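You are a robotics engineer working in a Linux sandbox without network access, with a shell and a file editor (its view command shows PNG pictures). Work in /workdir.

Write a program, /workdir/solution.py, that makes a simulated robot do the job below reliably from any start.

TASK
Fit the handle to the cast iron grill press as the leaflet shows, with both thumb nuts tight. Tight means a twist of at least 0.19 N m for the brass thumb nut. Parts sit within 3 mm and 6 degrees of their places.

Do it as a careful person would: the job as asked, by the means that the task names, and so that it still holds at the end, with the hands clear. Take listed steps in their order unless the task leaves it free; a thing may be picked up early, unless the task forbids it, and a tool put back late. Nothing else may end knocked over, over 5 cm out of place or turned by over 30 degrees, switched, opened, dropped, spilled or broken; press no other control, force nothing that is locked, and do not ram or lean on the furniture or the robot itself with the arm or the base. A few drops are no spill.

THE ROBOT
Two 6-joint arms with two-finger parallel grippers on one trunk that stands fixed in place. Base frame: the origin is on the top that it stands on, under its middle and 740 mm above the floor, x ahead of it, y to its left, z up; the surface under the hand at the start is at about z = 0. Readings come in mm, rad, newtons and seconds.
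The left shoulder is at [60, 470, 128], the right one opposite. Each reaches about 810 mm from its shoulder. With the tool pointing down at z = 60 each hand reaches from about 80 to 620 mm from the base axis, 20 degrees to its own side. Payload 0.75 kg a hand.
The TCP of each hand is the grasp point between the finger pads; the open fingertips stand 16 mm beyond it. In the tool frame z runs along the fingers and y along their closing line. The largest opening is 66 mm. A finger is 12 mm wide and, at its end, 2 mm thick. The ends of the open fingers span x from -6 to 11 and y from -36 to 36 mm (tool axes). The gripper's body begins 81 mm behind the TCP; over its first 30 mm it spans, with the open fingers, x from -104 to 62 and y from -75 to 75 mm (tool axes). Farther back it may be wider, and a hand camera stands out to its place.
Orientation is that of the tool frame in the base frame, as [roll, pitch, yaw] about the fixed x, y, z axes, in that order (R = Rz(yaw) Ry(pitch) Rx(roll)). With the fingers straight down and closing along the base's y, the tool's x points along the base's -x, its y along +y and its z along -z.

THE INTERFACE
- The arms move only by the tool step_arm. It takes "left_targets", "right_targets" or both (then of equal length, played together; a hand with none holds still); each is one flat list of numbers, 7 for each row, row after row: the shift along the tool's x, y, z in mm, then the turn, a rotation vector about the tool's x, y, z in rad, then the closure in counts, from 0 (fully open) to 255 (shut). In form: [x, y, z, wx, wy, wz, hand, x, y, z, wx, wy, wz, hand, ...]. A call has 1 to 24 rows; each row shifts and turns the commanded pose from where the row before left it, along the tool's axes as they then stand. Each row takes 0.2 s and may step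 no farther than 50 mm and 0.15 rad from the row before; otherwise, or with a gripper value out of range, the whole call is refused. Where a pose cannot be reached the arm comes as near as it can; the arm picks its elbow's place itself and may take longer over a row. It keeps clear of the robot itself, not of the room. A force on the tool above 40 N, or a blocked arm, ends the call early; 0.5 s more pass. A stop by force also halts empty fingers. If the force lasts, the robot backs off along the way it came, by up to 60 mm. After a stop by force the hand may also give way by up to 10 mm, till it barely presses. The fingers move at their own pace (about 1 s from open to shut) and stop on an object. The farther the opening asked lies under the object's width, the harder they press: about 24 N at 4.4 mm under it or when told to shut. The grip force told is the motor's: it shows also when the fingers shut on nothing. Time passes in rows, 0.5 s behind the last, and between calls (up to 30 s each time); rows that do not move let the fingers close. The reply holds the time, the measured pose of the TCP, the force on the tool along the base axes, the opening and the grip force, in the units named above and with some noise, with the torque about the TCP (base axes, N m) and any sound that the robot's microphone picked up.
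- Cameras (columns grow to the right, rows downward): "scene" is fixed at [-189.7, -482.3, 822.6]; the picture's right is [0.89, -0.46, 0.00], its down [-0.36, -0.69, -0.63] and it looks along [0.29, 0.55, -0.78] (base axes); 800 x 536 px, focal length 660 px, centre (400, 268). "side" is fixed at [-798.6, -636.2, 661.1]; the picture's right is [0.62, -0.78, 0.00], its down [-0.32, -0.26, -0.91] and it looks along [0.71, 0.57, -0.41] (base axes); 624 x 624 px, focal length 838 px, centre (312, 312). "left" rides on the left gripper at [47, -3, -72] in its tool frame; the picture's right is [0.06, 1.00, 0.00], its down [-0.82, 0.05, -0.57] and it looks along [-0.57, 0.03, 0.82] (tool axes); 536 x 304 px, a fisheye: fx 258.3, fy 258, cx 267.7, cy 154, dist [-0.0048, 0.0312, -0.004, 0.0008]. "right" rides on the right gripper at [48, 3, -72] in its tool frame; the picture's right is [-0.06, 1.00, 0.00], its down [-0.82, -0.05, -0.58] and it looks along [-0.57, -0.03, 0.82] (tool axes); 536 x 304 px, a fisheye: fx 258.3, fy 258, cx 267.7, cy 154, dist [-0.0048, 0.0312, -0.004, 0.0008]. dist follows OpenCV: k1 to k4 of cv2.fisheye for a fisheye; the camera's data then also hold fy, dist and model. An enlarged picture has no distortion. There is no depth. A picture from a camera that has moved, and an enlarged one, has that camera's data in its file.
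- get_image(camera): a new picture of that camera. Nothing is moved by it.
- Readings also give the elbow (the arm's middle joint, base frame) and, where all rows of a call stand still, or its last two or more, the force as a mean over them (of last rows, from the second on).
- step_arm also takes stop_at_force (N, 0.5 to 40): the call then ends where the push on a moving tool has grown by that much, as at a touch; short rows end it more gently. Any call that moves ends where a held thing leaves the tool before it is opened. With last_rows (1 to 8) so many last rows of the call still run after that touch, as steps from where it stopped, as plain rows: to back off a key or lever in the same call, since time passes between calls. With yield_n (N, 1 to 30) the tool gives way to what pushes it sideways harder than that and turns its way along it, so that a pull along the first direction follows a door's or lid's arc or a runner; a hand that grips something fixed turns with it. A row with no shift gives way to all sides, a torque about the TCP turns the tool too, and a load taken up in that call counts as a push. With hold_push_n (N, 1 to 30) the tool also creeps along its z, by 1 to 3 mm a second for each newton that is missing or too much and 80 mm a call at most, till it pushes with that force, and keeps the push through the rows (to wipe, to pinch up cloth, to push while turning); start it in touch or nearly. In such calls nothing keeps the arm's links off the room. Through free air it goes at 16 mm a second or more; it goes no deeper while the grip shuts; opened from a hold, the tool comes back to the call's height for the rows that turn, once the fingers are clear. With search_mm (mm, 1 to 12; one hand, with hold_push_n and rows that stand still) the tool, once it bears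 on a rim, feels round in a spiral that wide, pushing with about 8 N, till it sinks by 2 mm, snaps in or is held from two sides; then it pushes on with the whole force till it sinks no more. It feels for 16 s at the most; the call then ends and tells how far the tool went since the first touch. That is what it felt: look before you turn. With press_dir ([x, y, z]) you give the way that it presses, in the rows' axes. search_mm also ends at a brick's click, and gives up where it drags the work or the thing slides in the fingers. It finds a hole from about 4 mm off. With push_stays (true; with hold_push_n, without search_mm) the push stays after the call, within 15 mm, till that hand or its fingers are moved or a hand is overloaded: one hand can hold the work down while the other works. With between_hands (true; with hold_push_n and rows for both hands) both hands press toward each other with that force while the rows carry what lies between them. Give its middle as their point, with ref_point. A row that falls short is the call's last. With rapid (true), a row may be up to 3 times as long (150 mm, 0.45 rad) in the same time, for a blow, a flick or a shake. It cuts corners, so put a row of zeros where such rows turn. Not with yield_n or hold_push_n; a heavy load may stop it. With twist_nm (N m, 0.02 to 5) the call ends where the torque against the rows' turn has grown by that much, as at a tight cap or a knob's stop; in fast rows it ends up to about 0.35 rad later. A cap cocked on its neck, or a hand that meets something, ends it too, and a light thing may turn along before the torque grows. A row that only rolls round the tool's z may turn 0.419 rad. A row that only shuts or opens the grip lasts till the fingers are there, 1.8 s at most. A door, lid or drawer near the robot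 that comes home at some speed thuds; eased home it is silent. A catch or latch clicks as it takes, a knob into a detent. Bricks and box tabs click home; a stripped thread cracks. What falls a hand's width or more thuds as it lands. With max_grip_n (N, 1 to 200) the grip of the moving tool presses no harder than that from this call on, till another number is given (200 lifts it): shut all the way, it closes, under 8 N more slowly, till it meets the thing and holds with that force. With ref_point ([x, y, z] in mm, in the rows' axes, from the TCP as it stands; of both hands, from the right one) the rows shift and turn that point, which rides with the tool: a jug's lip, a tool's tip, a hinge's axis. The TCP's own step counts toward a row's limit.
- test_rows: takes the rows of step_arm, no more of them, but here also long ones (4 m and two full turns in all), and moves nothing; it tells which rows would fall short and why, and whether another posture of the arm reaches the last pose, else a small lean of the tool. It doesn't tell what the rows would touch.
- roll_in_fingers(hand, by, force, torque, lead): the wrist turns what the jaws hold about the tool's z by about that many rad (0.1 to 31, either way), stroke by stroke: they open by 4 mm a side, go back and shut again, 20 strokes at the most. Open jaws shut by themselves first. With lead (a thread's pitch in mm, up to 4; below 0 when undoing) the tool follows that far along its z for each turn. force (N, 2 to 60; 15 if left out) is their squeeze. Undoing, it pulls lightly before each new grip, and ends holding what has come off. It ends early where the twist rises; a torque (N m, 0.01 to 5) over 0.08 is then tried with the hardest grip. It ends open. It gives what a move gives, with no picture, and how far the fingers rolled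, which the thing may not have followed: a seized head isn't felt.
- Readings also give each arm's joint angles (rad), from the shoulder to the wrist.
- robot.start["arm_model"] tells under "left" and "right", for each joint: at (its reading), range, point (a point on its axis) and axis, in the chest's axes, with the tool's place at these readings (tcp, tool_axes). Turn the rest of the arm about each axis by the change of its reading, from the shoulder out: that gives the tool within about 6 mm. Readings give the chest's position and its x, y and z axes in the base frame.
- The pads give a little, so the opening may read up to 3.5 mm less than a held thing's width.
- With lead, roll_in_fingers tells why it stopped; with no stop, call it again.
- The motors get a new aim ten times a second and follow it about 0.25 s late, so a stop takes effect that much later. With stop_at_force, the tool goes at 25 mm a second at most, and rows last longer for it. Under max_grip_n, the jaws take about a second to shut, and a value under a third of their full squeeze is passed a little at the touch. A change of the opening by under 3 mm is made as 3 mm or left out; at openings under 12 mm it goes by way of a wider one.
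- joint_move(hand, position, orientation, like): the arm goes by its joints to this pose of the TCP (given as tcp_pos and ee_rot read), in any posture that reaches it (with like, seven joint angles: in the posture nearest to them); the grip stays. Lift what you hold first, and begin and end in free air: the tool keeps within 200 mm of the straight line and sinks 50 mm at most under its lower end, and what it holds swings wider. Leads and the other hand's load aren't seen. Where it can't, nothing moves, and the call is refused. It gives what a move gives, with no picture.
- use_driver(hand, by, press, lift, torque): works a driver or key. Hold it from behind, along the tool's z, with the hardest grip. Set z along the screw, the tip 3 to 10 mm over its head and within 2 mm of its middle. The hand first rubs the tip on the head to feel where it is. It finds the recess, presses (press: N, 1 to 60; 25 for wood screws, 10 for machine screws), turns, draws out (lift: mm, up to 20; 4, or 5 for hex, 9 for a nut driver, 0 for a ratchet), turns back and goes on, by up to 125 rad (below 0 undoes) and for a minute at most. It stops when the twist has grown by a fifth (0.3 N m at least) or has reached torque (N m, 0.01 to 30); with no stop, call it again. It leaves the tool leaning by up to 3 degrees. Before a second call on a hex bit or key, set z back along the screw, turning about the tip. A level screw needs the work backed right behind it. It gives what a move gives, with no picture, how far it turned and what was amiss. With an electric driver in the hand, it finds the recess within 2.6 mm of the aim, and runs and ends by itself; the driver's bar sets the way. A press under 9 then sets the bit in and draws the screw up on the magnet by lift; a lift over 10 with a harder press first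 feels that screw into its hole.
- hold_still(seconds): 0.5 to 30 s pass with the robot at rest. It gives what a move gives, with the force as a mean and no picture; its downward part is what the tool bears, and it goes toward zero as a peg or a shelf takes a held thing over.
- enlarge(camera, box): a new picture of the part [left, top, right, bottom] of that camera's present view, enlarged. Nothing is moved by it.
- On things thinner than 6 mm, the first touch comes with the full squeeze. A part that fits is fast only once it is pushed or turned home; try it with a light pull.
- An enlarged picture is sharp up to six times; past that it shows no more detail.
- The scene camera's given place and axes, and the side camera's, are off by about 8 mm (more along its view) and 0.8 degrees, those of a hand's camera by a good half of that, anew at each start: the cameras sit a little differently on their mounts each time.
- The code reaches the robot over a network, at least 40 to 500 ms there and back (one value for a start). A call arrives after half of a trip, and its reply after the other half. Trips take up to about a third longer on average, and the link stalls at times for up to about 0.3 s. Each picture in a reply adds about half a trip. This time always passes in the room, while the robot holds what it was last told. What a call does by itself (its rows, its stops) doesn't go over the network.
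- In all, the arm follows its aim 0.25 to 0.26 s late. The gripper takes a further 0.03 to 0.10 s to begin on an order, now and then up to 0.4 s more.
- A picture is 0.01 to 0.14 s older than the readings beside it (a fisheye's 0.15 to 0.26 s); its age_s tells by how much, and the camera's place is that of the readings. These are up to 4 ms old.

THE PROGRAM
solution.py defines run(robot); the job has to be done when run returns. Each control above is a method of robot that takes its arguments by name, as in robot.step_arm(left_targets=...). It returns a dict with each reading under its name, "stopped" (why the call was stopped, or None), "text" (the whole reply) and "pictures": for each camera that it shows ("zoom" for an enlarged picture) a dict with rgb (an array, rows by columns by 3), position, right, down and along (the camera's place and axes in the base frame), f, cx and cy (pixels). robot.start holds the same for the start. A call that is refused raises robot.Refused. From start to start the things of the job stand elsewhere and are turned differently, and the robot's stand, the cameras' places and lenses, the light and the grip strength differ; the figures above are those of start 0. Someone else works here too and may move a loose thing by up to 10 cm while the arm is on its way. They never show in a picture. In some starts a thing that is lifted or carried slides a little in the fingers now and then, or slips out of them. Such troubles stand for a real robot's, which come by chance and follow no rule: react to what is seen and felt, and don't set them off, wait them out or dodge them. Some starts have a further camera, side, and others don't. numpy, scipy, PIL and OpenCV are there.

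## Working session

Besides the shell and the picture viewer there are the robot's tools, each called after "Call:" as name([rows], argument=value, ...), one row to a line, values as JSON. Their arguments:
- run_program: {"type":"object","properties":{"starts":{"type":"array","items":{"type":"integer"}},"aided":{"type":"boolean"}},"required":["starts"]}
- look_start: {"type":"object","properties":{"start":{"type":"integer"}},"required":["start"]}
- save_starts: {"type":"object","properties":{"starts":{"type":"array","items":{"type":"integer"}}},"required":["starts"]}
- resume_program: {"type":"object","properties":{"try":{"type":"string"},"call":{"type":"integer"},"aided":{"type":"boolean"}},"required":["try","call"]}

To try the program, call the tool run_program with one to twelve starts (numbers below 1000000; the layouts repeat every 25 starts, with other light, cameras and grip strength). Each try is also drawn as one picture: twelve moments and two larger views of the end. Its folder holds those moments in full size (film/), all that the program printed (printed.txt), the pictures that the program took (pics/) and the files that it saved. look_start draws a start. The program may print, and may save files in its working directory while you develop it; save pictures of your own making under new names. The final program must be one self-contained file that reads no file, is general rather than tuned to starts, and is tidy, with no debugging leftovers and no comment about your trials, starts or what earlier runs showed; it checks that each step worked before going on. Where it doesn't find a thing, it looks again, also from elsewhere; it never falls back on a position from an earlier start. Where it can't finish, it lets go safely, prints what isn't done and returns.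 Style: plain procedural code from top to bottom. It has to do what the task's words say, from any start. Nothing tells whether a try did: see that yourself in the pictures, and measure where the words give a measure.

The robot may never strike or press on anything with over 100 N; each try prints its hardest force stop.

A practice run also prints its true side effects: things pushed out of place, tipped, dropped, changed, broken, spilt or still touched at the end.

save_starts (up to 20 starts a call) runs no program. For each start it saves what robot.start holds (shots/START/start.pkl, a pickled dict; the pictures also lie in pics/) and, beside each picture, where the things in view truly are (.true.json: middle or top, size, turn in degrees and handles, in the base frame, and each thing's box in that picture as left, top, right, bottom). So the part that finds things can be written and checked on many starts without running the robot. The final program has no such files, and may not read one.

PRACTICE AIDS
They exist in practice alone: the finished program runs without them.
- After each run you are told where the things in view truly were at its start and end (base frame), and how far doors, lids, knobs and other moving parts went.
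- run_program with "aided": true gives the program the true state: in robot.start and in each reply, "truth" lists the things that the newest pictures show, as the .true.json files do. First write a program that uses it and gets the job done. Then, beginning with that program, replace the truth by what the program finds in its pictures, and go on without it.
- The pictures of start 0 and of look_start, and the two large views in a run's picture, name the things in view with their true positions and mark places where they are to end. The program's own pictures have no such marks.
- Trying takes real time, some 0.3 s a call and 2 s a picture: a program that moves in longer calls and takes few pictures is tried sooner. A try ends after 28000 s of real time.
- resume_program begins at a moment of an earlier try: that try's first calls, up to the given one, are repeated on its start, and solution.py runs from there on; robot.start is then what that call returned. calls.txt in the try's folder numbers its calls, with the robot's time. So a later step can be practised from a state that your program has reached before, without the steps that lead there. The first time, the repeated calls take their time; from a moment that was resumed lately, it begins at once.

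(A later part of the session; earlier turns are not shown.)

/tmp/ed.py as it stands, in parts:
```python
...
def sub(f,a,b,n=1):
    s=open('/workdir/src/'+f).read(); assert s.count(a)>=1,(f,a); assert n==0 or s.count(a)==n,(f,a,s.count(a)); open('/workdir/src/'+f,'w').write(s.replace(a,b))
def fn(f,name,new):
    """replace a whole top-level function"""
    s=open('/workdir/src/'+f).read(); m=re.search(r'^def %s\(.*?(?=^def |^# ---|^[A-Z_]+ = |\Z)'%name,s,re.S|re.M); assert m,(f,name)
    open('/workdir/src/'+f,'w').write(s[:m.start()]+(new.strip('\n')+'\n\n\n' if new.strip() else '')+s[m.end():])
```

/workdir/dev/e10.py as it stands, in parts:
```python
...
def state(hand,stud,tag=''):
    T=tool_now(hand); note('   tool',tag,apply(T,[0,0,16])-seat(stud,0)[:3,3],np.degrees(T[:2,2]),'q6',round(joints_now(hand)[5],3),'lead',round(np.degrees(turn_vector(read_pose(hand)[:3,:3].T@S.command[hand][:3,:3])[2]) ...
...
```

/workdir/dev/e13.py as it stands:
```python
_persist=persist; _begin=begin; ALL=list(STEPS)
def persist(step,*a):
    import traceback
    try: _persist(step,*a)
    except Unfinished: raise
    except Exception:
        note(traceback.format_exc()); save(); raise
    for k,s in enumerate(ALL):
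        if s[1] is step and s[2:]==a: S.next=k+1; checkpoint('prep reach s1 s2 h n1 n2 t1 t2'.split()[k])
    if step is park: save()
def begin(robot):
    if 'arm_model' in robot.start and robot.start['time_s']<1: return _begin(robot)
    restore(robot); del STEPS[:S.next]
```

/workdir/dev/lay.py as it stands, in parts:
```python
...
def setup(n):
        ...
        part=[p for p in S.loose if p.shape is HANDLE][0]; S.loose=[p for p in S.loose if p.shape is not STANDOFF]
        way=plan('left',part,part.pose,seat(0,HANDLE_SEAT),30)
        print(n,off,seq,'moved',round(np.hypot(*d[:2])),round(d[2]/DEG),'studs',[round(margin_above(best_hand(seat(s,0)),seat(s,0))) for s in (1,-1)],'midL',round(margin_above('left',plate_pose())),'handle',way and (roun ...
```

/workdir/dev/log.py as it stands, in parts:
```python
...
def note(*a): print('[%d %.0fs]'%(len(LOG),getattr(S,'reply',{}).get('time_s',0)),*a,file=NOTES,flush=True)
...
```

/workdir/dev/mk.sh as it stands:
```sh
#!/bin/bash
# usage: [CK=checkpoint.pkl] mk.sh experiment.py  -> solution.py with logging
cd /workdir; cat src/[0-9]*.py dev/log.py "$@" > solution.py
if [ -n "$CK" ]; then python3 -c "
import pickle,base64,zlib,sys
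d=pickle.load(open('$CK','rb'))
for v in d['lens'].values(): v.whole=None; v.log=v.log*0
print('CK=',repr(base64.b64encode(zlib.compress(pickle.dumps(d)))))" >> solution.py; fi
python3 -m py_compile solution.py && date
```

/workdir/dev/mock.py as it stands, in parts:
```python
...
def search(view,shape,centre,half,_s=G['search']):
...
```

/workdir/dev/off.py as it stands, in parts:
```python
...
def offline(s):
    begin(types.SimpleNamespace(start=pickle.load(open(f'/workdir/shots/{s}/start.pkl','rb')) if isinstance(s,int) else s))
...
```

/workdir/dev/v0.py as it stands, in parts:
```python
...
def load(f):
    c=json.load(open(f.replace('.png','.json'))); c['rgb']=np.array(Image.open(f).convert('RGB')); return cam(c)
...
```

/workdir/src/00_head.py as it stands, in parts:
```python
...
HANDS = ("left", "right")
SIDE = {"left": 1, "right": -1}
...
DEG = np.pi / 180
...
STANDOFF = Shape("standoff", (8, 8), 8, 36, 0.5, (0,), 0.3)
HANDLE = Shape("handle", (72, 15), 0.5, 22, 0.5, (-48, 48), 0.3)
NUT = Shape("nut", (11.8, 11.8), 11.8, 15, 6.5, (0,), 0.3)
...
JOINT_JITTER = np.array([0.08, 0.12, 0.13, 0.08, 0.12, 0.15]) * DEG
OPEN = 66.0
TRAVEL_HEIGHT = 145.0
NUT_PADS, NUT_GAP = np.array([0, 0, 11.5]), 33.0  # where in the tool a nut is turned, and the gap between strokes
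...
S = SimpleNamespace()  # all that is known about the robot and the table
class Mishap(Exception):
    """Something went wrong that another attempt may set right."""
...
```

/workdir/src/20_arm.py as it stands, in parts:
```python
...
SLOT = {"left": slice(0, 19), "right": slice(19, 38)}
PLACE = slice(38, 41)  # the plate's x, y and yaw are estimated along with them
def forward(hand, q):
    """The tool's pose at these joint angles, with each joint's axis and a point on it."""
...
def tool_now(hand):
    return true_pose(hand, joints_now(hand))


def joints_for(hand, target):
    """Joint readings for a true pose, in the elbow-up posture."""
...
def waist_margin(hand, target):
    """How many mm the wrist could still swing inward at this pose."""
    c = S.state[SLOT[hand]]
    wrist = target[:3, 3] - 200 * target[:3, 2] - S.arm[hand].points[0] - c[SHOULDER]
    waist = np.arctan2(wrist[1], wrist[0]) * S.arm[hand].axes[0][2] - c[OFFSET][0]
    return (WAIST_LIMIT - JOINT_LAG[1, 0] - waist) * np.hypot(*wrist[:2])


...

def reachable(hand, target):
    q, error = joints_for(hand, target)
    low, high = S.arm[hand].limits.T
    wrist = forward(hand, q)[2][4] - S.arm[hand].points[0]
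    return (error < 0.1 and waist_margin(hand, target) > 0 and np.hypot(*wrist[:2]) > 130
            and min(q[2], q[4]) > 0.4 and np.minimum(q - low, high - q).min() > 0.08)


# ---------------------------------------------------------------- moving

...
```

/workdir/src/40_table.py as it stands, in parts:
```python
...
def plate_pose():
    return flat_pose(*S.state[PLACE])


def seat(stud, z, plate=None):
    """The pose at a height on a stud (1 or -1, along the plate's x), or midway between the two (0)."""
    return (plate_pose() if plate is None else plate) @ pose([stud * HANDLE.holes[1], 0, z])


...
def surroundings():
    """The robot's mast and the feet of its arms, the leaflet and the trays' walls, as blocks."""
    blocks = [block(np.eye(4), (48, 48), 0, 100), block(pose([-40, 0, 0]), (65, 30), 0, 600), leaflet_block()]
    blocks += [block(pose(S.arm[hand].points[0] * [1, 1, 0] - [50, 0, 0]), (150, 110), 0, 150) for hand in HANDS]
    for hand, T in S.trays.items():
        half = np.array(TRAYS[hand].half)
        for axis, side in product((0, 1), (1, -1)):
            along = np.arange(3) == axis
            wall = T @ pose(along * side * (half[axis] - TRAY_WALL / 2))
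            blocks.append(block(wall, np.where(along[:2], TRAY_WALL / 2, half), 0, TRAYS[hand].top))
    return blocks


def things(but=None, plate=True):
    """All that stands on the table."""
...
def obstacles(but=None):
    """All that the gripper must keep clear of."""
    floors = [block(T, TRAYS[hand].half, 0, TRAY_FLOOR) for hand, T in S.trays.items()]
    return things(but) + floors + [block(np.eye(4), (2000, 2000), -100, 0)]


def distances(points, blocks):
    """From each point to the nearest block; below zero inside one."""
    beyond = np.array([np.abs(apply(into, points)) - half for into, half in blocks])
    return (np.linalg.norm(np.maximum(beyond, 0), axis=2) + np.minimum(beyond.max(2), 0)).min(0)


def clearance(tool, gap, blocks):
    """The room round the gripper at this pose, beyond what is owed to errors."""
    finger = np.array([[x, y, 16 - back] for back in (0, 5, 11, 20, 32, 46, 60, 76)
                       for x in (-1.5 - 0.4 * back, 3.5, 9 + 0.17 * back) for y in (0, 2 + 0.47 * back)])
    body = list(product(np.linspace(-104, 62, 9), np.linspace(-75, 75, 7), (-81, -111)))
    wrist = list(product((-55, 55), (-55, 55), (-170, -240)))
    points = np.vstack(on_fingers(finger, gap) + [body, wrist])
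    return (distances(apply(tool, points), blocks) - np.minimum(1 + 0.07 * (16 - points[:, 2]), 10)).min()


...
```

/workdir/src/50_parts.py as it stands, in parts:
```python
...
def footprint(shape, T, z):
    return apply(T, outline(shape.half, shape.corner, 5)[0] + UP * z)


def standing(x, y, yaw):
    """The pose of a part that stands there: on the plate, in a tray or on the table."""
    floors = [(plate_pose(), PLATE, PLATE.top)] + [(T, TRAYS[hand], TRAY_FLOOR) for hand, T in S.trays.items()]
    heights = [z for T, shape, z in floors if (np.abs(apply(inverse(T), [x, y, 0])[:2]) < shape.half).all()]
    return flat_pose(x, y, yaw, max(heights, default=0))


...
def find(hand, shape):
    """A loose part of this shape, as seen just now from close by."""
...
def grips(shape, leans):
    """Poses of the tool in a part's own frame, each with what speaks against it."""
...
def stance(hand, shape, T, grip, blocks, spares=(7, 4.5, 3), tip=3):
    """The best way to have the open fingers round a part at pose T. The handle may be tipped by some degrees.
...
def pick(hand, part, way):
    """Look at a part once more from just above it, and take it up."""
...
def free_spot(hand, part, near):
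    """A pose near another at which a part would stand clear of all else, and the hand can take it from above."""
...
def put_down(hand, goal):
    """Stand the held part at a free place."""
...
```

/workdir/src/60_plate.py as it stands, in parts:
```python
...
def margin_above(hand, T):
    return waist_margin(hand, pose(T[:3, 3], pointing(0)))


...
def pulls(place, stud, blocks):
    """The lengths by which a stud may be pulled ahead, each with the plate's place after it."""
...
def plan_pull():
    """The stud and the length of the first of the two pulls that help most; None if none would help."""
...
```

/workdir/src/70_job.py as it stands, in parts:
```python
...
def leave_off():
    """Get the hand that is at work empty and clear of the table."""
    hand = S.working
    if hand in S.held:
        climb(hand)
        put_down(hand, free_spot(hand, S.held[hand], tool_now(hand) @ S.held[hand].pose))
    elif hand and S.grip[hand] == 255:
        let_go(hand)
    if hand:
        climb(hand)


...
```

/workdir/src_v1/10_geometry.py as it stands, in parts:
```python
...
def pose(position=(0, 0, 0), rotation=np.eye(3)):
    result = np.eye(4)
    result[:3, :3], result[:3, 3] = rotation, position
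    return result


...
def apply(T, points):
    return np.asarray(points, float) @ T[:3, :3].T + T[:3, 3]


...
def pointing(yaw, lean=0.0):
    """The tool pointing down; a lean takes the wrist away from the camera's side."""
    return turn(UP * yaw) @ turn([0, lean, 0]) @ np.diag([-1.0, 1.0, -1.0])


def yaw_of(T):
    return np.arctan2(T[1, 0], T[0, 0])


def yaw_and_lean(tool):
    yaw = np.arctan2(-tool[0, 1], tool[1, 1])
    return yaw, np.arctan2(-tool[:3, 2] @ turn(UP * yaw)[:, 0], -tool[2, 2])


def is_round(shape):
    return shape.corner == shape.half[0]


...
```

```bash
cd /workdir && cat > /tmp/t.py <<'E'
import sys; sys.path.insert(0,'/workdir/dev')
from lay import *
def why(tool,gap,blocks):
    c=[clearance(tool,gap,[b]) for b in blocks]; k=int(np.argmin(c)); return k,round(c[k],1),blocks[k][1].round().tolist()
for n,name,xy in ((4,'standoff',(-3,155)),(8,'standoff',(87,291)),(22,'nut',(53,-192))):
    setup(n)
    for _ in range(5):
        b=plan_pull()
        if b is None: break
        S.state[PLACE]=dict(pulls(S.state[PLACE].copy(),b[0],things(plate=False)))[b[1]]
    part=[p for p in S.loose if np.allclose(p.pose[:2,3],xy)][0]; hand='right' if part.shape is NUT else 'left'
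    goal=seat(1 if hand=='left' else -1,16 if hand=='left' else 80); spot=free_spot(hand,part,part.pose); blocks=obstacles(but=part)
    print(n,'spot',spot[:3,3],[(p.shape.name,p.pose[:2,3].tolist()) for p in S.loose],{h:(T[:2,3].tolist(),round(yaw_of(T)/DEG)) for h,T in S.trays.items()})
    for lean in (range(-54,55,6) if n!=8 else range(-30,31,12)):
      for grip,cost in grips(part.shape,[lean]):
        r=[stance(hand,part.shape,T,grip,blocks,sp) for T,sp in ((part.pose,(7,4.5,3)),(spot,(4.5,)),(goal,(4.5,)))]
        if r[0].room>-20: print('  ',lean,[round(w.room,1) for w in r],np.degrees(yaw_and_lean(r[0].tool)).round(),why(r[0].tool,r[0].gap,blocks))
E
python3 /tmp/t.py; grep -E "stage|pick" runs/021_start204/notes.txt | head -4
```

```text
4 spot [190. 156.   0.] [('handle', [103.0, 227.0]), ('standoff', [163.0, 210.0]), ('standoff', [-3.0, 155.0]), ('nut', [145.0, -178.0]), ('nut', [147.0, -223.0])] {'right': ([85.0, -215.0], -90), 'left': ([68.0, 227.0], -90)}
   -54 [np.float64(0.6), np.float64(-16.7), np.float64(-9.6)] [-152.  -54.] (0, np.float64(0.6), [72.0, 15.0, 11.0])
   -48 [np.float64(4.8), np.float64(-6.3), np.float64(-7.4)] [-152.  -48.] (19, np.float64(4.8), [95.0, 2.0, 7.0])
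   42 [np.float64(-9.7), np.float64(-5.9), np.float64(-21.6)] [13. 42.] (0, np.float64(-9.7), [72.0, 15.0, 11.0])
   48 [np.float64(-7.1), np.float64(-11.5), np.float64(-28.5)] [-2. 48.] (4, np.float64(-7.1), [95.0, 52.0, 4.0])
   54 [np.float64(-12.2), np.float64(-16.2), np.float64(-34.9)] [-2. 54.] (22, np.float64(-12.2), [2000.0, 2000.0, 50.0])
8 spot [130. 324.   0.] [('handle', [166.0, 189.0]), ('standoff', [90.0, 191.0]), ('standoff', [87.0, 291.0]), ('nut', [195.0, -277.0]), ('nut', [131.0, -271.0])] {'right': ([122.0, -261.0], -80), 'left': ([131.0, 187.0], -87)}
   -30 [np.float64(-12.2), np.float64(-6.9), 3.0] [132. -30.] (10, np.float64(-12.2), [150.0, 110.0, 75.0])
   -18 [np.float64(-16.6), np.float64(-21.4), 3.0] [177. -18.] (10, np.float64(-16.6), [150.0, 110.0, 75.0])
   -6 [np.float64(-18.8), np.float64(-35.3), -inf] [177.  -6.] (10, np.float64(-18.8), [150.0, 110.0, 75.0])
   6 [np.float64(-16.3), np.float64(-23.6), -inf] [-3.  6.] (10, np.float64(-16.3), [150.0, 110.0, 75.0])
   18 [np.float64(-10.7), np.float64(-4.9), 3.0] [-48.  18.] (10, np.float64(-10.7), [150.0, 110.0, 75.0])
   30 [np.float64(3.8), 3.0, np.float64(-5.6)] [-63.  30.] (17, np.float64(4.1), [2.0, 85.0, 7.0])
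22 spot [ 154. -216.    4.] [('handle', [160.0, 174.0]), ('standoff', [59.0, 233.0]), ('standoff', [208.0, 251.0]), ('nut', [154.0, -274.0]), ('nut', [53.0, -192.0])] {'left': ([126.0, 179.0], -98), 'right': ([122.0, -250.0], -91)}
   -54 [np.float64(-2.4), np.float64(1.1), 3.0] [143. -54.] (19, np.float64(-2.4), [75.0, 2.0, 7.0])
   -54 [np.float64(-1.2), np.float64(1.7), 3.0] [143. -54.] (17, np.float64(-1.2), [2.0, 85.0, 7.0])
   -48 [np.float64(-2.3), np.float64(1.5), 3.0] [143. -48.] (19, np.float64(-2.3), [75.0, 2.0, 7.0])
   -48 [np.float64(-1.4), 3.0, 3.0] [143. -48.] (17, np.float64(-1.4), [2.0, 85.0, 7.0])
   -42 [np.float64(-2.0), np.float64(1.6), 3.0] [143. -42.] (19, np.float64(-2.0), [75.0, 2.0, 7.0])
   -42 [np.float64(-1.3), 3.0, 3.0] [143. -42.] (17, np.float64(-1.3), [2.0, 85.0, 7.0])
   -36 [np.float64(-1.5), np.float64(1.8), 3.0] [173. -36.] (17, np.float64(-1.5), [2.0, 85.0, 7.0])
   -36 [np.float64(-1.2), 3.0, 3.0] [143. -36.] (17, np.float64(-1.2), [2.0, 85.0, 7.0])
   -30 [np.float64(-1.5), np.float64(2.1), 3.0] [173. -30.] (17, np.float64(-1.5), [2.0, 85.0, 7.0])
   -30 [np.float64(-0.8), 3.0, 3.0] [-172.  -30.] (17, np.float64(-0.8), [2.0, 85.0, 7.0])
   -24 [np.float64(-1.5), np.float64(2.5), 3.0] [-172.  -24.] (17, np.float64(-1.5), [2.0, 85.0, 7.0])
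   -24 [np.float64(-0.8), 3.0, 3.0] [143. -24.] (17, np.float64(-0.8), [2.0, 85.0, 7.0])
   24 [np.float64(-1.4), 3.0, 3.0] [-7. 24.] (17, np.float64(-1.4), [2.0, 85.0, 7.0])
   24 [np.float64(-0.8), 3.0, 3.0] [-7. 24.] (17, np.float64(-0.8), [2.0, 85.0, 7.0])
   30 [np.float64(-1.4), 3.0, 3.0] [-7. 30.] (17, np.float64(-1.4), [2.0, 85.0, 7.0])
   30 [np.float64(-0.9), 3.0, 3.0] [-7. 30.] (17, np.float64(-0.9), [2.0, 85.0, 7.0])
   36 [np.float64(-1.4), 3.0, 3.0] [-7. 36.] (17, np.float64(-1.4), [2.0, 85.0, 7.0])
   36 [np.float64(-1.1), 3.0, 3.0] [-37.  36.] (17, np.float64(-1.1), [2.0, 85.0, 7.0])
   42 [np.float64(-5.0), np.float64(-0.6), 3.0] [-7. 42.] (4, np.float64(-5.0), [95.0, 52.0, 4.0])
   42 [np.float64(-3.5), np.float64(-0.9), 3.0] [-7. 42.] (17, np.float64(-3.5), [2.0, 85.0, 7.0])
   48 [np.float64(-10.7), np.float64(-10.7), 3.0] [-7. 48.] (22, np.float64(-10.7), [2000.0, 2000.0, 50.0])
   48 [np.float64(-8.4), np.float64(-8.4), 3.0] [-7. 48.] (22, np.float64(-8.4), [2000.0, 2000.0, 50.0])
[179 344s] stage [190. 160.   0.] 3.1360620202628557
[185 358s] pick standoff 3.1 [-165.  -44.] 30 0.95 [ 1.45 -0.26 -0.65]
[207 404s] pick standoff 3.6 [75.  6.] 30 0.8 [ 0.7  -0.52 -0.23]
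[245 466s] pick standoff 3.1 [-180.  -24.] 30 0.89 [ 1.44 -0.62 -0.03]
```

```bash
cd /workdir && cat > /tmp/t.py <<'E'
import sys,re; sys.path.insert(0,'/workdir/dev')
from ck import *
offline(12)
body=np.array(list(product(np.linspace(-104,62,9),np.linspace(-75,75,7),(-81,-111))))
L=pickle.load(open('runs/021_start204/log.pkl','rb'))
for e in L['log']:
    if "robot's body" in e['r']['text']:
        T=e['cmd']['left']; P=apply(T,body); d=np.hypot(P[:,0]-60,P[:,1]-470); print(T[:3,3],np.degrees(yaw_and_lean(T)),d.min().round(),P[d.argmin()],P[:,2].min(), e['r']['left_tcp_pos'],e['r']['left_joint angles'])
# best simple model for the probe: which rows are refused away from the waist limit
data=[]
for x,yaw,lean,t in pickle.load(open('runs/022_start12/probe.pkl','rb')):
    m=re.search(r'\(row (\d+): ([^;]*);',t); k=int(m.group(1)) if m else 25
    if k<=3: continue
    for j in range(3,min(k,24)+1): data.append((pose([x,200+10*(j-3),25],pointing(yaw*DEG,lean*DEG)),j==k,(x,yaw,lean)))
for name,pts in (('all',body),):
    ok=[(np.hypot(*(apply(T,pts)[:,:2]-[60,470]).T).min(),k) for T,bad,k in data if not bad]; print(sorted((round(a),k) for a,k in ok)[:8])
E
python3 /tmp/t.py
```

```text
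[105.67 256.92  30.62] [94.91 18.8 ] 82.0 [ 71.94 388.73 103.07] 70.989734333504 [103.8, 261.7, 31.7] [1.26, -0.407, 0.0, 2.733, 0.22, 0.531, 2.744]
[105.6  257.36  30.44] [94.93 18.82] 82.0 [ 71.89 389.18 102.89] 70.69469472904063 [103.9, 262.5, 31.2] [1.258, -0.41, 0.0, 2.737, 0.218, 0.531, 2.738]
[105.12 257.32  30.62] [95.   18.82] 82.0 [ 71.27 389.1  103.08] 70.87464687883183 [103.8, 262.5, 31.7] [1.264, -0.41, 0.0, 2.733, 0.208, 0.534, 2.77]
[105.53 257.49  30.11] [94.91 18.76] 82.0 [ 71.82 389.24 102.69] 70.56286302471764 [104.0, 261.6, 31.4] [1.255, -0.407, 0.0, 2.731, 0.225, 0.536, 2.733]
[105.59 257.11  30.2 ] [94.8 18.8] 82.0 [ 72.15 388.99 102.68] 70.53628472023149 [104.5, 261.4, 31.4] [1.262, -0.407, 0.0, 2.731, 0.211, 0.532, 2.763]
[105.72 257.53  29.89] [94.83 18.73] 82.0 [ 72.19 389.3  102.52] 70.40017541711748 [103.8, 262.0, 31.8] [1.262, -0.412, 0.0, 2.737, 0.215, 0.529, 2.756]
[(26, (140, 90, 0)), (36, (140, 90, 0)), (40, (140, 90, -25)), (46, (140, 90, 0)), (48, (180, 90, 0)), (50, (140, 90, -25)), (52, (180, 90, 0)), (56, (140, 90, 0))]
```

```bash
cd /workdir && cat > /tmp/p4.py <<'E'
import sys; sys.path.insert(0,'/workdir/dev')
from ed import *
sub('40_table.py','''- [50, 0, 0]), (150, 110), 0, 150) for hand in HANDS]''','''- [45, 0, 0]), (125, 80), 0, 150) for hand in HANDS]''')
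sub('40_table.py','''    body = list(product(np.linspace(-104, 62, 9), np.linspace(-75, 75, 7), (-81, -111)))
''','')
sub('40_table.py','[body, wrist]','[BODY, wrist]')
sub('00_head.py','''OPEN = 66.0
''','''BODY = np.array(list(product(np.linspace(-104, 62, 9), np.linspace(-75, 75, 7), (-81, -111))))  # of a gripper
OPEN = 66.0
''')
fn('20_arm.py','reachable','''
def reachable(hand, target):
    q, error = joints_for(hand, target)
    low, high = S.arm[hand].limits.T
    T, _, points = forward(hand, q)
    wrist, *body = np.hypot(*(np.vstack([points[4], apply(T, BODY)]) - points[0])[:, :2].T)
    return (error < 0.1 and waist_margin(hand, target) > 0 and wrist > 130 and min(body) > 95
            and min(q[2], q[4]) > 0.4 and np.minimum(q - low, high - q).min() > 0.08)
''')
sub('50_parts.py','[:12]:','[:24]:')
fn('50_parts.py','plan','''
def plan(hand, part, start, goal, bold=False):
    """The best way to take a part at one pose so that it can be set down at another; None if there is none.

    A bold plan, for moving a part only, may lean and tip the tool farther, and brush what is beside the part.
    """
    leans, tip, least = (range(-52, 53, 4), 18, -2.5) if bold else (range(-30, 31, 6), 8, 0)
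    blocks, best, merit = obstacles(but=part), None, -np.inf
    for grip, cost in sorted(grips(part.shape, leans), key=lambda choice: choice[1]):
        taking = stance(hand, part.shape, start, grip, blocks, tip=tip)
        if taking.room > least and taking.merit + 3 - cost > merit:
            setting = stance(hand, part.shape, goal, grip, blocks, (4.5,))
            if setting.room > 0 and taking.merit + setting.merit - cost > merit:
                best, merit = taking, taking.merit + setting.merit - cost
        if merit > 6.9 - cost:
            break
    return best
''')
fn('50_parts.py','free_spot','''
def free_spots(hand, part, near):
    """Poses near another at which a part would stand clear of all else and within easy reach, best first."""
    blocks = things(but=part)

    def merit(T):
        room = distances(footprint(part.shape, T, 3), blocks).min()
        return min(room, margin_above(hand, T), 28) - np.linalg.norm((T - near) * [30, 30, 30, 1]) / 20

    yaws = [0] if is_round(part.shape) else yaw_of(near) + np.array([0, 30, -30, 60, -60, 90]) * DEG
    spots = sorted((standing(x, SIDE[hand] * y, yaw) for x, y, yaw in product(range(130, 320, 12), range(120, 350, 12), yaws)),
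                   key=merit, reverse=True)
    for _ in range(5):
        yield spots[0]
        spots = [T for T in spots if np.linalg.norm((T - spots[0])[:2, 3]) > 40]
''')
fn('50_parts.py','fetch','''
def move_aside(hand, part, goal):
    """Stand a part where it can be gripped for its goal."""
    for spot in free_spots(hand, part, part.pose):
        way = plan(hand, part, spot, goal) and plan(hand, part, part.pose, spot, bold=True)
        note("stage", spot[:3, 3], way and way.merit)
        if way:
            pick(hand, part, way)
            return put_down(hand, spot)
    part.score = 0
    raise Mishap(f"there is no way to grip the {part.shape.name}")


def fetch(hand, shape, goal):
    """Get a part into the fingers so that it can be set at the goal."""
    for _ in range(3):
        part = find(hand, shape)
        way = plan(hand, part, part.pose, goal)
        if way:
            return pick(hand, part, way)
        move_aside(hand, part, goal)
    raise Mishap(f"the {shape.name} could not be gripped for its place")
''')
sub('70_job.py','free_spot(hand, S.held[hand], tool_now(hand) @ S.held[hand].pose))','next(free_spots(hand, S.held[hand], tool_now(hand) @ S.held[hand].pose)))')
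E
python3 /tmp/p4.py; sed -i 's/seat(0,HANDLE_SEAT),30)/seat(0,HANDLE_SEAT))/' dev/lay.py; cat > dev/feas.py <<'E'
import sys; sys.path.insert(0,'/workdir/dev')
from lay import *
for n in eval(sys.argv[1]):
  for off in (-1,1.3):
    setup(n)
    for h in HANDS:
        m=margin_above(h,plate_pose()); S.state[SLOT[h]][0]=off*DEG
        if (margin_above(h,plate_pose())-m)*off>0: S.state[SLOT[h]][0]*=-1
    for _ in range(5):
        b=plan_pull()
        if b is None: break
        S.state[PLACE]=dict(pulls(S.state[PLACE].copy(),b[0],things(plate=False)))[b[1]]
    out=[]
    for part in sorted(S.loose,key=lambda p:[STANDOFF,HANDLE,NUT].index(p.shape)):
        if is_round(part.shape): part.pose=pose(part.pose[:3,3])
        hand='right' if part.shape is NUT else 'left'; goal=seat(0,52) if part.shape is HANDLE else seat(1 if hand=='left' else -1,16 if hand=='left' else 80)
        if part.shape is HANDLE: S.loose=[p for p in S.loose if p.shape is not STANDOFF]
        way=plan(hand,part,part.pose,goal)
        if not way:
            for k,spot in enumerate(free_spots(hand,part,part.pose)):
                a=plan(hand,part,spot,goal); b=a and plan(hand,part,part.pose,spot,True)
                if b: break
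            out.append((part.shape.name,part.pose[:3,3].round().tolist(),round(margin_above(hand,part.pose)),k,'goal',bool(a),'stage',b and (round(float(b.room),1),np.degrees(yaw_and_lean(b.tool)).round().tolist())))
        elif way.merit<0: out.append((part.shape.name,'merit',round(float(way.merit),1)))
    if out: print(n,off,out,flush=True)
E
export OMP_NUM_THREADS=1; time (python3 dev/feas.py "range(0,25,2)" > /tmp/a.txt 2>&1 & python3 dev/feas.py "range(1,25,2)" > /tmp/b.txt 2>&1; wait); sort -n /tmp/a.txt /tmp/b.txt
```

```text
4 -1 [('standoff', [-3.0, 155.0, 4.0], -135, 0, 'goal', True, 'stage', (4.8, [-165.0, -44.0]))]
4 1.3 [('standoff', [-3.0, 155.0, 4.0], -148, 0, 'goal', True, 'stage', (4.1, [-165.0, -48.0]))]
8 1.3 [('standoff', 'merit', -0.5)]
15 1.3 [('standoff', [40.0, 126.0, 0.0], -111, 0, 'goal', True, 'stage', (4.8, [-165.0, -36.0]))]
17 -1 [('handle', 'merit', -0.1)]
17 1.3 [('handle', 'merit', -0.1)]
22 -1 [('nut', [53.0, -192.0, 4.0], -69, 0, 'goal', True, 'stage', (-0.7, [-0.0, 20.0]))]
22 1.3 [('nut', [53.0, -192.0, 4.0], -80, 0, 'goal', True, 'stage', (-0.7, [-0.0, 24.0]))]
real	1m26.203s
user	2m38.628s
sys	0m0.184s
```

```bash
cd /workdir && dev/mk.sh dev/e13.py; for n in 4 22; do (timeout 280 python3 dev/mock.py $n 2>&1 | tail -5 | cut -c1-200; grep -E "MISHAP|stage|screw" /tmp/mock/notes.txt | cut -c1-150| head -10); done
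```

```text
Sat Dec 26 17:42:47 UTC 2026
The handle is fitted and both nuts are tight.
mock ran to its end after 340 moves
[145 0s] stage [190. 156.   0.] 3.2041298610905855
[298 0s] screw left 1 [-0.   3.5]
[399 0s] screw right -1 [-0.   4.5]
The handle is fitted and both nuts are tight.
mock ran to its end after 281 moves
[222 0s] stage [ 154. -228.    4.] -1.557873002119855
[275 0s] screw right 1 [-0.  0.]
[328 0s] screw right -1 [-0.  0.]
```

Call:
run_program(starts=[304,302,307,317,322,315,306,308,311,319,303,314], aided=true)

```text
start 304: the program ran to its end; ended at 958 s after 478 calls; force stops 0; side effects: none; picture: runs/023_start304/film.png
truly, at the start (base frame, mm): grill press plate middle [118.0, -16.0, 44.0], turned -91.0 degrees; wooden press handle middle [103.0, 227.0, 15.0], turned -90.0 degrees; steel standoff middle [163.0, 210.0, 18.0], turned -28.0 degrees; steel standoff middle [-3.0, 155.0, 22.0], turned 148.0 degrees; brass thumb nut middle [145.0, -178.0, 12.0], turned -25.0 degrees; brass thumb nut middle [147.0, -223.0, 12.0], turned 41.0 degrees; grill press leaflet middle [332.0, -6.0, 133.0], turned -94.0 degrees; press nut tray middle [85.0, -215.0, 7.0], turned -90.0 degrees; press handle tray middle [68.0, 227.0, 7.0], turned -90.0 degrees
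truly, at the end (base frame, mm): grill press plate middle [169.0, -19.0, 44.0], turned -91.0 degrees; wooden press handle middle [168.0, -19.0, 63.0], turned -91.0 degrees; steel standoff middle [168.0, -67.0, 34.0], turned 43.0 degrees; steel standoff middle [169.0, 29.0, 34.0], turned 159.0 degrees; brass thumb nut middle [168.0, -67.0, 81.0], turned -141.0 degrees; brass thumb nut middle [169.0, 29.0, 81.0], turned -52.0 degrees; press handle tray middle [68.0, 227.0, 7.0], turned -90.0 degrees; press nut tray middle [85.0, -215.0, 7.0], turned -90.0 degrees
The handle is fitted and both nuts are tight.

start 302: the program ran to its end; ended at 937 s after 419 calls; force stops 0; side effects: none; picture: runs/023_start302/film.png
truly, at the start (base frame, mm): grill press plate middle [137.0, -47.0, 44.0], turned -89.0 degrees; wooden press handle middle [164.0, 180.0, 15.0], turned -94.0 degrees; steel standoff middle [107.0, 267.0, 22.0], turned -154.0 degrees; steel standoff middle [101.0, 207.0, 22.0], turned 24.0 degrees; brass thumb nut middle [79.0, -230.0, 12.0], turned -72.0 degrees; brass thumb nut middle [126.0, -262.0, 12.0], turned -109.0 degrees; grill press leaflet middle [377.0, -12.0, 133.0], turned -95.0 degrees; press nut tray middle [135.0, -265.0, 7.0], turned -90.0 degrees; press handle tray middle [129.0, 182.0, 7.0], turned -94.0 degrees
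truly, at the end (base frame, mm): grill press plate middle [170.0, -42.0, 44.0], turned -104.0 degrees; wooden press handle middle [164.0, 180.0, 15.0], turned -94.0 degrees; steel standoff middle [158.0, -88.0, 34.0], turned -98.0 degrees; steel standoff middle [99.0, 224.0, 12.0], turned 13.0 degrees; brass thumb nut middle [79.0, -230.0, 12.0], turned -72.0 degrees; brass thumb nut middle [126.0, -262.0, 12.0], turned -109.0 degrees; press nut tray middle [135.0, -265.0, 7.0], turned -90.0 degrees; press handle tray middle [129.0, 182.0, 7.0], turned -94.0 degrees
Stopped because no standoff was found. Not done: set the second standoff, set the handle, set the first nut, set the second nut, tighten the first nut, tighten the second nut

start 307: the program ran to its end; ended at 709 s after 422 calls; force stops 0; side effects: none; picture: runs/023_start307/film.png
truly, at the start (base frame, mm): grill press plate middle [165.0, -45.0, 44.0], turned -65.0 degrees; wooden press handle middle [186.0, 182.0, 15.0], turned -88.0 degrees; steel standoff middle [55.0, 191.0, 18.0], turned -90.0 degrees; steel standoff middle [96.0, 289.0, 18.0], turned 116.0 degrees; brass thumb nut middle [183.0, -205.0, 12.0], turned -20.0 degrees; brass thumb nut middle [67.0, -298.0, 12.0], turned -29.0 degrees; grill press leaflet middle [390.0, -113.0, 133.0], turned -94.0 degrees; press nut tray middle [130.0, -258.0, 7.0], turned -98.0 degrees; press handle tray middle [151.0, 181.0, 7.0], turned -88.0 degrees
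truly, at the end (base frame, mm): grill press plate middle [192.0, -41.0, 44.0], turned -71.0 degrees; wooden press handle middle [192.0, -41.0, 63.0], turned -72.0 degrees; steel standoff middle [207.0, -86.0, 34.0], turned 4.0 degrees; steel standoff middle [176.0, 5.0, 34.0], turned -162.0 degrees; brass thumb nut middle [176.0, 5.0, 81.0], turned -129.0 degrees; brass thumb nut middle [207.0, -86.0, 81.0], turned -94.0 degrees; press nut tray middle [130.0, -258.0, 7.0], turned -98.0 degrees; press handle tray middle [151.0, 181.0, 7.0], turned -88.0 degrees; grill press leaflet middle [390.0, -113.0, 133.0], turned -94.0 degrees
The handle is fitted and both nuts are tight.

start 317: the program ran to its end; ended at 780 s after 462 calls; force stops 0; side effects: none; picture: runs/023_start317/film.png
truly, at the start (base frame, mm): grill press plate middle [263.0, -32.0, 44.0], turned 91.0 degrees; wooden press handle middle [302.0, 168.0, 15.0], turned -92.0 degrees; steel standoff middle [185.0, 103.0, 22.0], turned -46.0 degrees; steel standoff middle [206.0, 229.0, 22.0], turned 56.0 degrees; brass thumb nut middle [302.0, -219.0, 12.0], turned -136.0 degrees; brass thumb nut middle [250.0, -249.0, 12.0], turned -100.0 degrees; press handle tray middle [238.0, 186.0, 7.0], turned -90.0 degrees; grill press leaflet middle [479.0, -163.0, 133.0], turned -100.0 degrees; press nut tray middle [235.0, -265.0, 7.0], turned -90.0 degrees
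truly, at the end (base frame, mm): grill press plate middle [268.0, -41.0, 44.0], turned 87.0 degrees; wooden press handle middle [268.0, -41.0, 63.0], turned -93.0 degrees; steel standoff middle [265.0, -89.0, 34.0], turned 55.0 degrees; steel standoff middle [271.0, 8.0, 34.0], turned 39.0 degrees; brass thumb nut middle [271.0, 7.0, 81.0], turned 175.0 degrees; brass thumb nut middle [265.0, -89.0, 81.0], turned 171.0 degrees; press nut tray middle [235.0, -265.0, 7.0], turned -90.0 degrees; press handle tray middle [238.0, 186.0, 7.0], turned -90.0 degrees; grill press leaflet middle [479.0, -163.0, 133.0], turned -100.0 degrees
The handle is fitted and both nuts are tight.

start 322: the program ran to its end; ended at 1006 s after 485 calls; force stops 0; side effects: none; picture: runs/023_start322/film.png
truly, at the start (base frame, mm): grill press plate middle [146.0, -53.0, 44.0], turned -84.0 degrees; wooden press handle middle [160.0, 174.0, 15.0], turned -98.0 degrees; steel standoff middle [59.0, 233.0, 22.0], turned -103.0 degrees; steel standoff middle [208.0, 251.0, 22.0], turned 179.0 degrees; brass thumb nut middle [154.0, -274.0, 12.0], turned 54.0 degrees; brass thumb nut middle [53.0, -192.0, 12.0], turned 8.0 degrees; grill press leaflet middle [383.0, -1.0, 133.0], turned -85.0 degrees; press handle tray middle [126.0, 179.0, 7.0], turned -98.0 degrees; press nut tray middle [122.0, -250.0, 7.0], turned -91.0 degrees
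truly, at the end (base frame, mm): grill press plate middle [175.0, -60.0, 44.0], turned -100.0 degrees; wooden press handle middle [175.0, -60.0, 63.0], turned -100.0 degrees; steel standoff middle [167.0, -108.0, 34.0], turned -42.0 degrees; steel standoff middle [184.0, -13.0, 34.0], turned 93.0 degrees; brass thumb nut middle [184.0, -13.0, 81.0], turned -90.0 degrees; brass thumb nut middle [166.0, -107.0, 81.0], turned 2.0 degrees; press nut tray middle [78.0, -271.0, 7.0], turned -112.0 degrees; press handle tray middle [125.0, 179.0, 7.0], turned -98.0 degrees
The handle is fitted and both nuts are tight.

start 315: the program ran to its end; ended at 723 s after 438 calls; force stops 0; side effects: none; picture: runs/023_start315/film.png
truly, at the start (base frame, mm): grill press plate middle [140.0, -68.0, 44.0], turned -80.0 degrees; wooden press handle middle [165.0, 163.0, 15.0], turned 100.0 degrees; steel standoff middle [77.0, 187.0, 22.0], turned 42.0 degrees; steel standoff middle [40.0, 126.0, 18.0], turned -104.0 degrees; brass thumb nut middle [117.0, -210.0, 12.0], turned 22.0 degrees; brass thumb nut middle [166.0, -283.0, 12.0], turned -57.0 degrees; grill press leaflet middle [376.0, 12.0, 133.0], turned -89.0 degrees; press handle tray middle [137.0, 181.0, 7.0], turned -90.0 degrees; press nut tray middle [129.0, -269.0, 7.0], turned -87.0 degrees
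truly, at the end (base frame, mm): grill press plate middle [179.0, -83.0, 44.0], turned -101.0 degrees; wooden press handle middle [180.0, -82.0, 63.0], turned -102.0 degrees; steel standoff middle [170.0, -129.0, 34.0], turned 101.0 degrees; steel standoff middle [189.0, -35.0, 34.0], turned -41.0 degrees; brass thumb nut middle [170.0, -130.0, 81.0], turned -92.0 degrees; brass thumb nut middle [189.0, -35.0, 81.0], turned -124.0 degrees; press nut tray middle [130.0, -269.0, 7.0], turned -87.0 degrees; press handle tray middle [137.0, 181.0, 7.0], turned -90.0 degrees
The handle is fitted and both nuts are tight.

start 306: the program ran to its end; ended at 847 s after 521 calls; force stops 0; side effects: none; picture: runs/023_start306/film.png
truly, at the start (base frame, mm): grill press plate middle [131.0, -61.0, 44.0], turned -84.0 degrees; wooden press handle middle [178.0, 204.0, 15.0], turned -91.0 degrees; steel standoff middle [131.0, 285.0, 22.0], turned 114.0 degrees; steel standoff middle [163.0, 81.0, 18.0], turned -33.0 degrees; brass thumb nut middle [169.0, -287.0, 12.0], turned -150.0 degrees; brass thumb nut middle [174.0, -216.0, 12.0], turned 128.0 degrees; grill press leaflet middle [352.0, -103.0, 133.0], turned -93.0 degrees; press handle tray middle [143.0, 204.0, 7.0], turned -91.0 degrees; press nut tray middle [129.0, -268.0, 7.0], turned -87.0 degrees
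truly, at the end (base frame, mm): grill press plate middle [184.0, -85.0, 44.0], turned -112.0 degrees; wooden press handle middle [184.0, -84.0, 63.0], turned -112.0 degrees; steel standoff middle [203.0, -40.0, 34.0], turned 105.0 degrees; steel standoff middle [166.0, -129.0, 34.0], turned -40.0 degrees; brass thumb nut middle [202.0, -40.0, 81.0], turned -4.0 degrees; brass thumb nut middle [166.0, -129.0, 81.0], turned 41.0 degrees; press nut tray middle [129.0, -268.0, 7.0], turned -87.0 degrees; press handle tray middle [143.0, 204.0, 7.0], turned -91.0 degrees; grill press leaflet middle [355.0, -104.0, 133.0], turned -94.0 degrees
The handle is fitted and both nuts are tight.

start 308: the program ran to its end; ended at 928 s after 424 calls; force stops 0; side effects: none; picture: runs/023_start308/film.png
truly, at the start (base frame, mm): grill press plate middle [148.0, -47.0, 44.0], turned -106.0 degrees; wooden press handle middle [166.0, 189.0, 15.0], turned -87.0 degrees; steel standoff middle [90.0, 191.0, 22.0], turned -87.0 degrees; steel standoff middle [87.0, 291.0, 18.0], turned 102.0 degrees; brass thumb nut middle [195.0, -277.0, 12.0], turned -177.0 degrees; brass thumb nut middle [131.0, -271.0, 12.0], turned -138.0 degrees; grill press leaflet middle [342.0, -75.0, 133.0], turned -91.0 degrees; press nut tray middle [122.0, -261.0, 7.0], turned -80.0 degrees; press handle tray middle [131.0, 187.0, 7.0], turned -87.0 degrees
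truly, at the end (base frame, mm): grill press plate middle [179.0, -44.0, 44.0], turned -95.0 degrees; wooden press handle middle [166.0, 189.0, 15.0], turned -87.0 degrees; steel standoff middle [90.0, 239.0, 12.0], turned -44.0 degrees; steel standoff middle [183.0, 4.0, 34.0], turned -126.0 degrees; brass thumb nut middle [195.0, -277.0, 12.0], turned -177.0 degrees; brass thumb nut middle [131.0, -271.0, 12.0], turned -138.0 degrees; press nut tray middle [122.0, -261.0, 7.0], turned -80.0 degrees; press handle tray middle [131.0, 187.0, 7.0], turned -87.0 degrees; grill press leaflet middle [342.0, -75.0, 133.0], turned -91.0 degrees
Stopped because no standoff was found. Not done: set the second standoff, set the handle, set the first nut, set the second nut, tighten the first nut, tighten the second nut

start 311: the program ran to its end; ended at 766 s after 442 calls; force stops 0; side effects: none; picture: runs/023_start311/film.png
truly, at the start (base frame, mm): grill press plate middle [138.0, -72.0, 44.0], turned -97.0 degrees; wooden press handle middle [159.0, 187.0, 15.0], turned -82.0 degrees; steel standoff middle [93.0, 262.0, 22.0], turned 44.0 degrees; steel standoff middle [96.0, 105.0, 22.0], turned 128.0 degrees; brass thumb nut middle [114.0, -314.0, 12.0], turned 174.0 degrees; brass thumb nut middle [178.0, -293.0, 12.0], turned 108.0 degrees; grill press leaflet middle [374.0, -52.0, 133.0], turned -85.0 degrees; press handle tray middle [125.0, 183.0, 7.0], turned -82.0 degrees; press nut tray middle [135.0, -265.0, 7.0], turned -90.0 degrees
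truly, at the end (base frame, mm): grill press plate middle [167.0, -71.0, 44.0], turned -106.0 degrees; wooden press handle middle [167.0, -70.0, 63.0], turned 74.0 degrees; steel standoff middle [181.0, -25.0, 34.0], turned 116.0 degrees; steel standoff middle [154.0, -117.0, 34.0], turned 171.0 degrees; brass thumb nut middle [154.0, -117.0, 81.0], turned 56.0 degrees; brass thumb nut middle [181.0, -25.0, 81.0], turned 80.0 degrees; press nut tray middle [135.0, -265.0, 7.0], turned -90.0 degrees; press handle tray middle [125.0, 183.0, 7.0], turned -82.0 degrees; grill press leaflet middle [374.0, -52.0, 133.0], turned -85.0 degrees
The handle is fitted and both nuts are tight.

start 319: the program ran to its end; ended at 735 s after 388 calls; force stops 0; side effects: none; picture: runs/023_start319/film.png
truly, at the start (base frame, mm): grill press plate middle [131.0, -44.0, 44.0], turned -101.0 degrees; wooden press handle middle [156.0, 198.0, 15.0], turned -91.0 degrees; steel standoff middle [119.0, 183.0, 22.0], turned 96.0 degrees; steel standoff middle [55.0, 282.0, 22.0], turned 151.0 degrees; brass thumb nut middle [175.0, -323.0, 12.0], turned -120.0 degrees; brass thumb nut middle [204.0, -275.0, 12.0], turned 75.0 degrees; grill press leaflet middle [378.0, -91.0, 133.0], turned -79.0 degrees; press handle tray middle [121.0, 198.0, 7.0], turned -91.0 degrees; press nut tray middle [135.0, -265.0, 7.0], turned -90.0 degrees
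truly, at the end (base frame, mm): grill press plate middle [167.0, -44.0, 44.0], turned -89.0 degrees; wooden press handle middle [156.0, 198.0, 15.0], turned -91.0 degrees; steel standoff middle [166.0, 5.0, 34.0], turned 112.0 degrees; steel standoff middle [249.0, 209.0, 18.0], turned -101.0 degrees; brass thumb nut middle [175.0, -323.0, 12.0], turned -120.0 degrees; brass thumb nut middle [204.0, -275.0, 12.0], turned 75.0 degrees; press nut tray middle [135.0, -265.0, 7.0], turned -90.0 degrees; press handle tray middle [121.0, 198.0, 7.0], turned -91.0 degrees; grill press leaflet middle [378.0, -91.0, 133.0], turned -79.0 degrees
Stopped because a stud is not where it was. Not done: set the second standoff, set the handle, set the first nut, set the second nut, tighten the first nut, tighten the second nut

start 303: the program ran to its end; ended at 854 s after 389 calls; force stops 0; side effects: none; picture: runs/023_start303/film.png
truly, at the start (base frame, mm): grill press plate middle [137.0, -65.0, 44.0], turned -80.0 degrees; wooden press handle middle [170.0, 203.0, 15.0], turned -88.0 degrees; steel standoff middle [64.0, 236.0, 22.0], turned 167.0 degrees; steel standoff middle [193.0, 101.0, 18.0], turned -142.0 degrees; brass thumb nut middle [205.0, -262.0, 12.0], turned 177.0 degrees; brass thumb nut middle [143.0, -314.0, 12.0], turned -159.0 degrees; grill press leaflet middle [358.0, 3.0, 133.0], turned -87.0 degrees; press handle tray middle [135.0, 202.0, 7.0], turned -88.0 degrees; press nut tray middle [137.0, -268.0, 7.0], turned -96.0 degrees
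truly, at the end (base frame, mm): grill press plate middle [171.0, -68.0, 44.0], turned -97.0 degrees; wooden press handle middle [170.0, 203.0, 15.0], turned -88.0 degrees; steel standoff middle [166.0, -116.0, 34.0], turned -125.0 degrees; steel standoff middle [219.0, -17.0, 20.0], turned -128.0 degrees; brass thumb nut middle [205.0, -262.0, 12.0], turned 177.0 degrees; brass thumb nut middle [143.0, -314.0, 12.0], turned -159.0 degrees; press nut tray middle [137.0, -268.0, 7.0], turned -96.0 degrees; press handle tray middle [135.0, 202.0, 7.0], turned -88.0 degrees
Stopped because no standoff was found. Not done: set the second standoff, set the handle, set the first nut, set the second nut, tighten the first nut, tighten the second nut

start 314: the program ran to its end; ended at 831 s after 416 calls; force stops 0; side effects: none; picture: runs/023_start314/film.png
truly, at the start (base frame, mm): grill press plate middle [175.0, -40.0, 44.0], turned -119.0 degrees; wooden press handle middle [126.0, 250.0, 15.0], turned -2.0 degrees; steel standoff middle [50.0, 206.0, 22.0], turned -155.0 degrees; steel standoff middle [96.0, 205.0, 22.0], turned 113.0 degrees; brass thumb nut middle [164.0, -213.0, 12.0], turned 37.0 degrees; brass thumb nut middle [197.0, -298.0, 12.0], turned -46.0 degrees; grill press leaflet middle [391.0, -37.0, 133.0], turned -91.0 degrees; press nut tray middle [132.0, -267.0, 7.0], turned -89.0 degrees; press handle tray middle [125.0, 209.0, 7.0], turned -95.0 degrees
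truly, at the end (base frame, mm): grill press plate middle [184.0, -42.0, 44.0], turned -122.0 degrees; wooden press handle middle [184.0, -43.0, 63.0], turned 58.0 degrees; steel standoff middle [209.0, -2.0, 34.0], turned -68.0 degrees; steel standoff middle [159.0, -83.0, 34.0], turned 168.0 degrees; brass thumb nut middle [209.0, -2.0, 81.0], turned 103.0 degrees; brass thumb nut middle [158.0, -83.0, 81.0], turned -153.0 degrees; press nut tray middle [132.0, -267.0, 7.0], turned -89.0 degrees; press handle tray middle [125.0, 209.0, 7.0], turned -95.0 degrees; grill press leaflet middle [391.0, -37.0, 133.0], turned -91.0 degrees
The handle is fitted and both nuts are tight.
```

```bash
cd /workdir; for n in 302 308 303 319; do echo == $n; grep -E "MISHAP|TRUTH|<|pick|reach|stage" runs/023_start$n/notes.txt | cut -c1-150 | uniq -f2 | head -24; done
```

```text
== 302
[75 168s] reach 42.3 [0. 0. 0.] (-1, 45) [-5, -28]
[83 188s]    TRUTH black keeper bar [55.0, 218.0, -269.0] yaw -90.0 tilt 0 [-276.0, -262.0]
[84 191s]    TRUTH black keeper bar [55.0, 263.0, -269.0] yaw -90.0 tilt 0 [-276.0, -262.0]
[84 191s]    TRUTH notched side rail [55.0, 308.0, -256.0] yaw 0.0 tilt 0 [-276.0, -236.0]
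[94 212s] reach 0.0 [32.14  5.22 -0.27] None [12, 15]
[94 212s] CHECKPOINT reach call 94
[98 223s]    TRUTH notched side rail [55.0, 353.0, -256.0] yaw 0.0 tilt 0 [-276.0, -236.0]
[103 230s] pick standoff 4.0 [ 0. 24.] 30 0.98 [-0.35 -0.05  0.05]
[110 243s]    <step_arm> ['stopped in row 8 (left hand): the held thing left the tool; the commanded pose is now the measured one'] stopped in row 8 (
[110 243s] MISHAP the standoff slipped out of the fingers
[111 244s]    TRUTH steel standoff [99.0, 224.0, 12.0] yaw 13.0 tilt 90 [1.0, 22.0]
[122 263s] pick standoff 4.0 [ 0. 24.] 30 0.98 [-0.22 -0.04 -0.03]
[126 271s]    <step_arm> ['stopped in row 6 (left hand): the held thing left the tool; the commanded pose is now the measured one'] stopped in row 6 (
[126 271s] MISHAP the standoff slipped out of the fingers
[139 294s] pick standoff 4.0 [ 0. 24.] 30 0.99 [-0.51  0.01  0.05]
[207 424s] MISHAP no standoff was found
== 308
[76 157s] reach 41.9 [0. 0. 0.] (-1, 33) [-15, -29]
[95 202s] reach 5.8 [23.86  3.81  0.19] (-1, 6) [1, 3]
[110 228s] reach 3.7 [27.41  1.09  0.22] (1, 6) [2, 9]
[128 264s] reach 0.0 [31.32  0.69  0.18] None [8, 11]
[128 264s] CHECKPOINT reach call 128
[136 279s] pick standoff 4.0 [ 0. 12.] 30 0.93 [ 0.07 -0.29 -0.81]
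[141 287s] MISHAP the standoff is not seen in the fingers as it should be
[144 294s]    <step_arm> ['stopped in row 6 (left hand): the held thing left the tool; the commanded pose is now the measured one'] stopped in row 6 (
[144 294s] MISHAP the standoff slipped out of the fingers
[145 296s]    TRUTH steel standoff [90.0, 239.0, 12.0] yaw -44.0 tilt 90 [2.0, 22.0]
[157 319s] pick standoff 3.2 [-60.  30.] 30 1.0 [-0.03  0.13 -0.1 ]
[212 429s] MISHAP no standoff was found
== 303
[77 163s] reach 53.1 [0. 0. 0.] (-1, 45) [-3, -41]
[95 208s] reach 3.4 [31.9  -4.61 -0.26] (-1, 6) [17, 3]
[113 244s] reach 0.0 [35.36 -2.67 -0.29] None [19, 7]
[113 244s] CHECKPOINT reach call 113
[123 264s] pick standoff 4.0 [ 0. 18.] 30 0.97 [-0.09 -0.41  1.14]
[163 328s] pick standoff 3.5 [90. 12.] 30 0.88 [-0.58  0.06  0.35]
[172 343s]    <step_arm> ['stopped in row 6 (left hand): the held thing left the tool; the commanded pose is now the measured one'] stopped in row 6 (
[172 343s] MISHAP the standoff slipped out of the fingers
[173 344s]    TRUTH steel standoff [219.0, -17.0, 20.0] yaw -128.0 tilt 90 [9.0, 31.0]
[207 421s] MISHAP no standoff was found
== 319
[76 155s] reach 52.5 [0. 0. 0.] (-1, 42) [-20, -38]
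[95 192s] reach 10.6 [29.77  1.95  0.27] (1, 9) [-3, 2]
[113 227s] reach 0.0 [36.82  0.74  0.21] None [6, 7]
[113 227s] CHECKPOINT reach call 113
[120 240s] pick standoff 4.0 [0. 6.] 30 0.96 [-0.25 -0.91  0.38]
[154 290s] pick standoff 4.0 [ 0. 18.] 30 0.97 [-0.08 -0.57  0.27]
[169 311s] MISHAP a stud is not where it was
[185 346s] pick standoff 3.9 [-15. -24.] 30 0.93 [ 0.44 -2.58  0.32]
[199 368s] MISHAP a stud is not where it was
[214 402s] pick standoff 3.9 [-15. -24.] 30 0.93 [-1.09 -0.42  1.97]
[231 428s] MISHAP a stud is not where it was
[246 461s] pick standoff 3.9 [-15. -24.] 30 0.91 [-0.82 -0.06 -0.09]
[260 484s] MISHAP a stud is not where it was
[275 518s] pick standoff 3.9 [-15. -24.] 30 0.92 [-1.07  0.18 -0.51]
[290 542s] MISHAP a stud is not where it was
[306 577s] pick standoff 3.9 [-15. -24.] 30 0.9 [-1.43 -0.02 -0.87]
[320 599s] MISHAP a stud is not where it was
[335 633s] pick standoff 3.9 [-15. -24.] 30 0.93 [-1.5  -0.27 -0.82]
[350 657s] MISHAP a stud is not where it was
[365 690s] pick standoff 3.9 [-15. -24.] 30 0.9 [-0.65 -0.92 -0.06]
[380 715s] MISHAP a stud is not where it was
```

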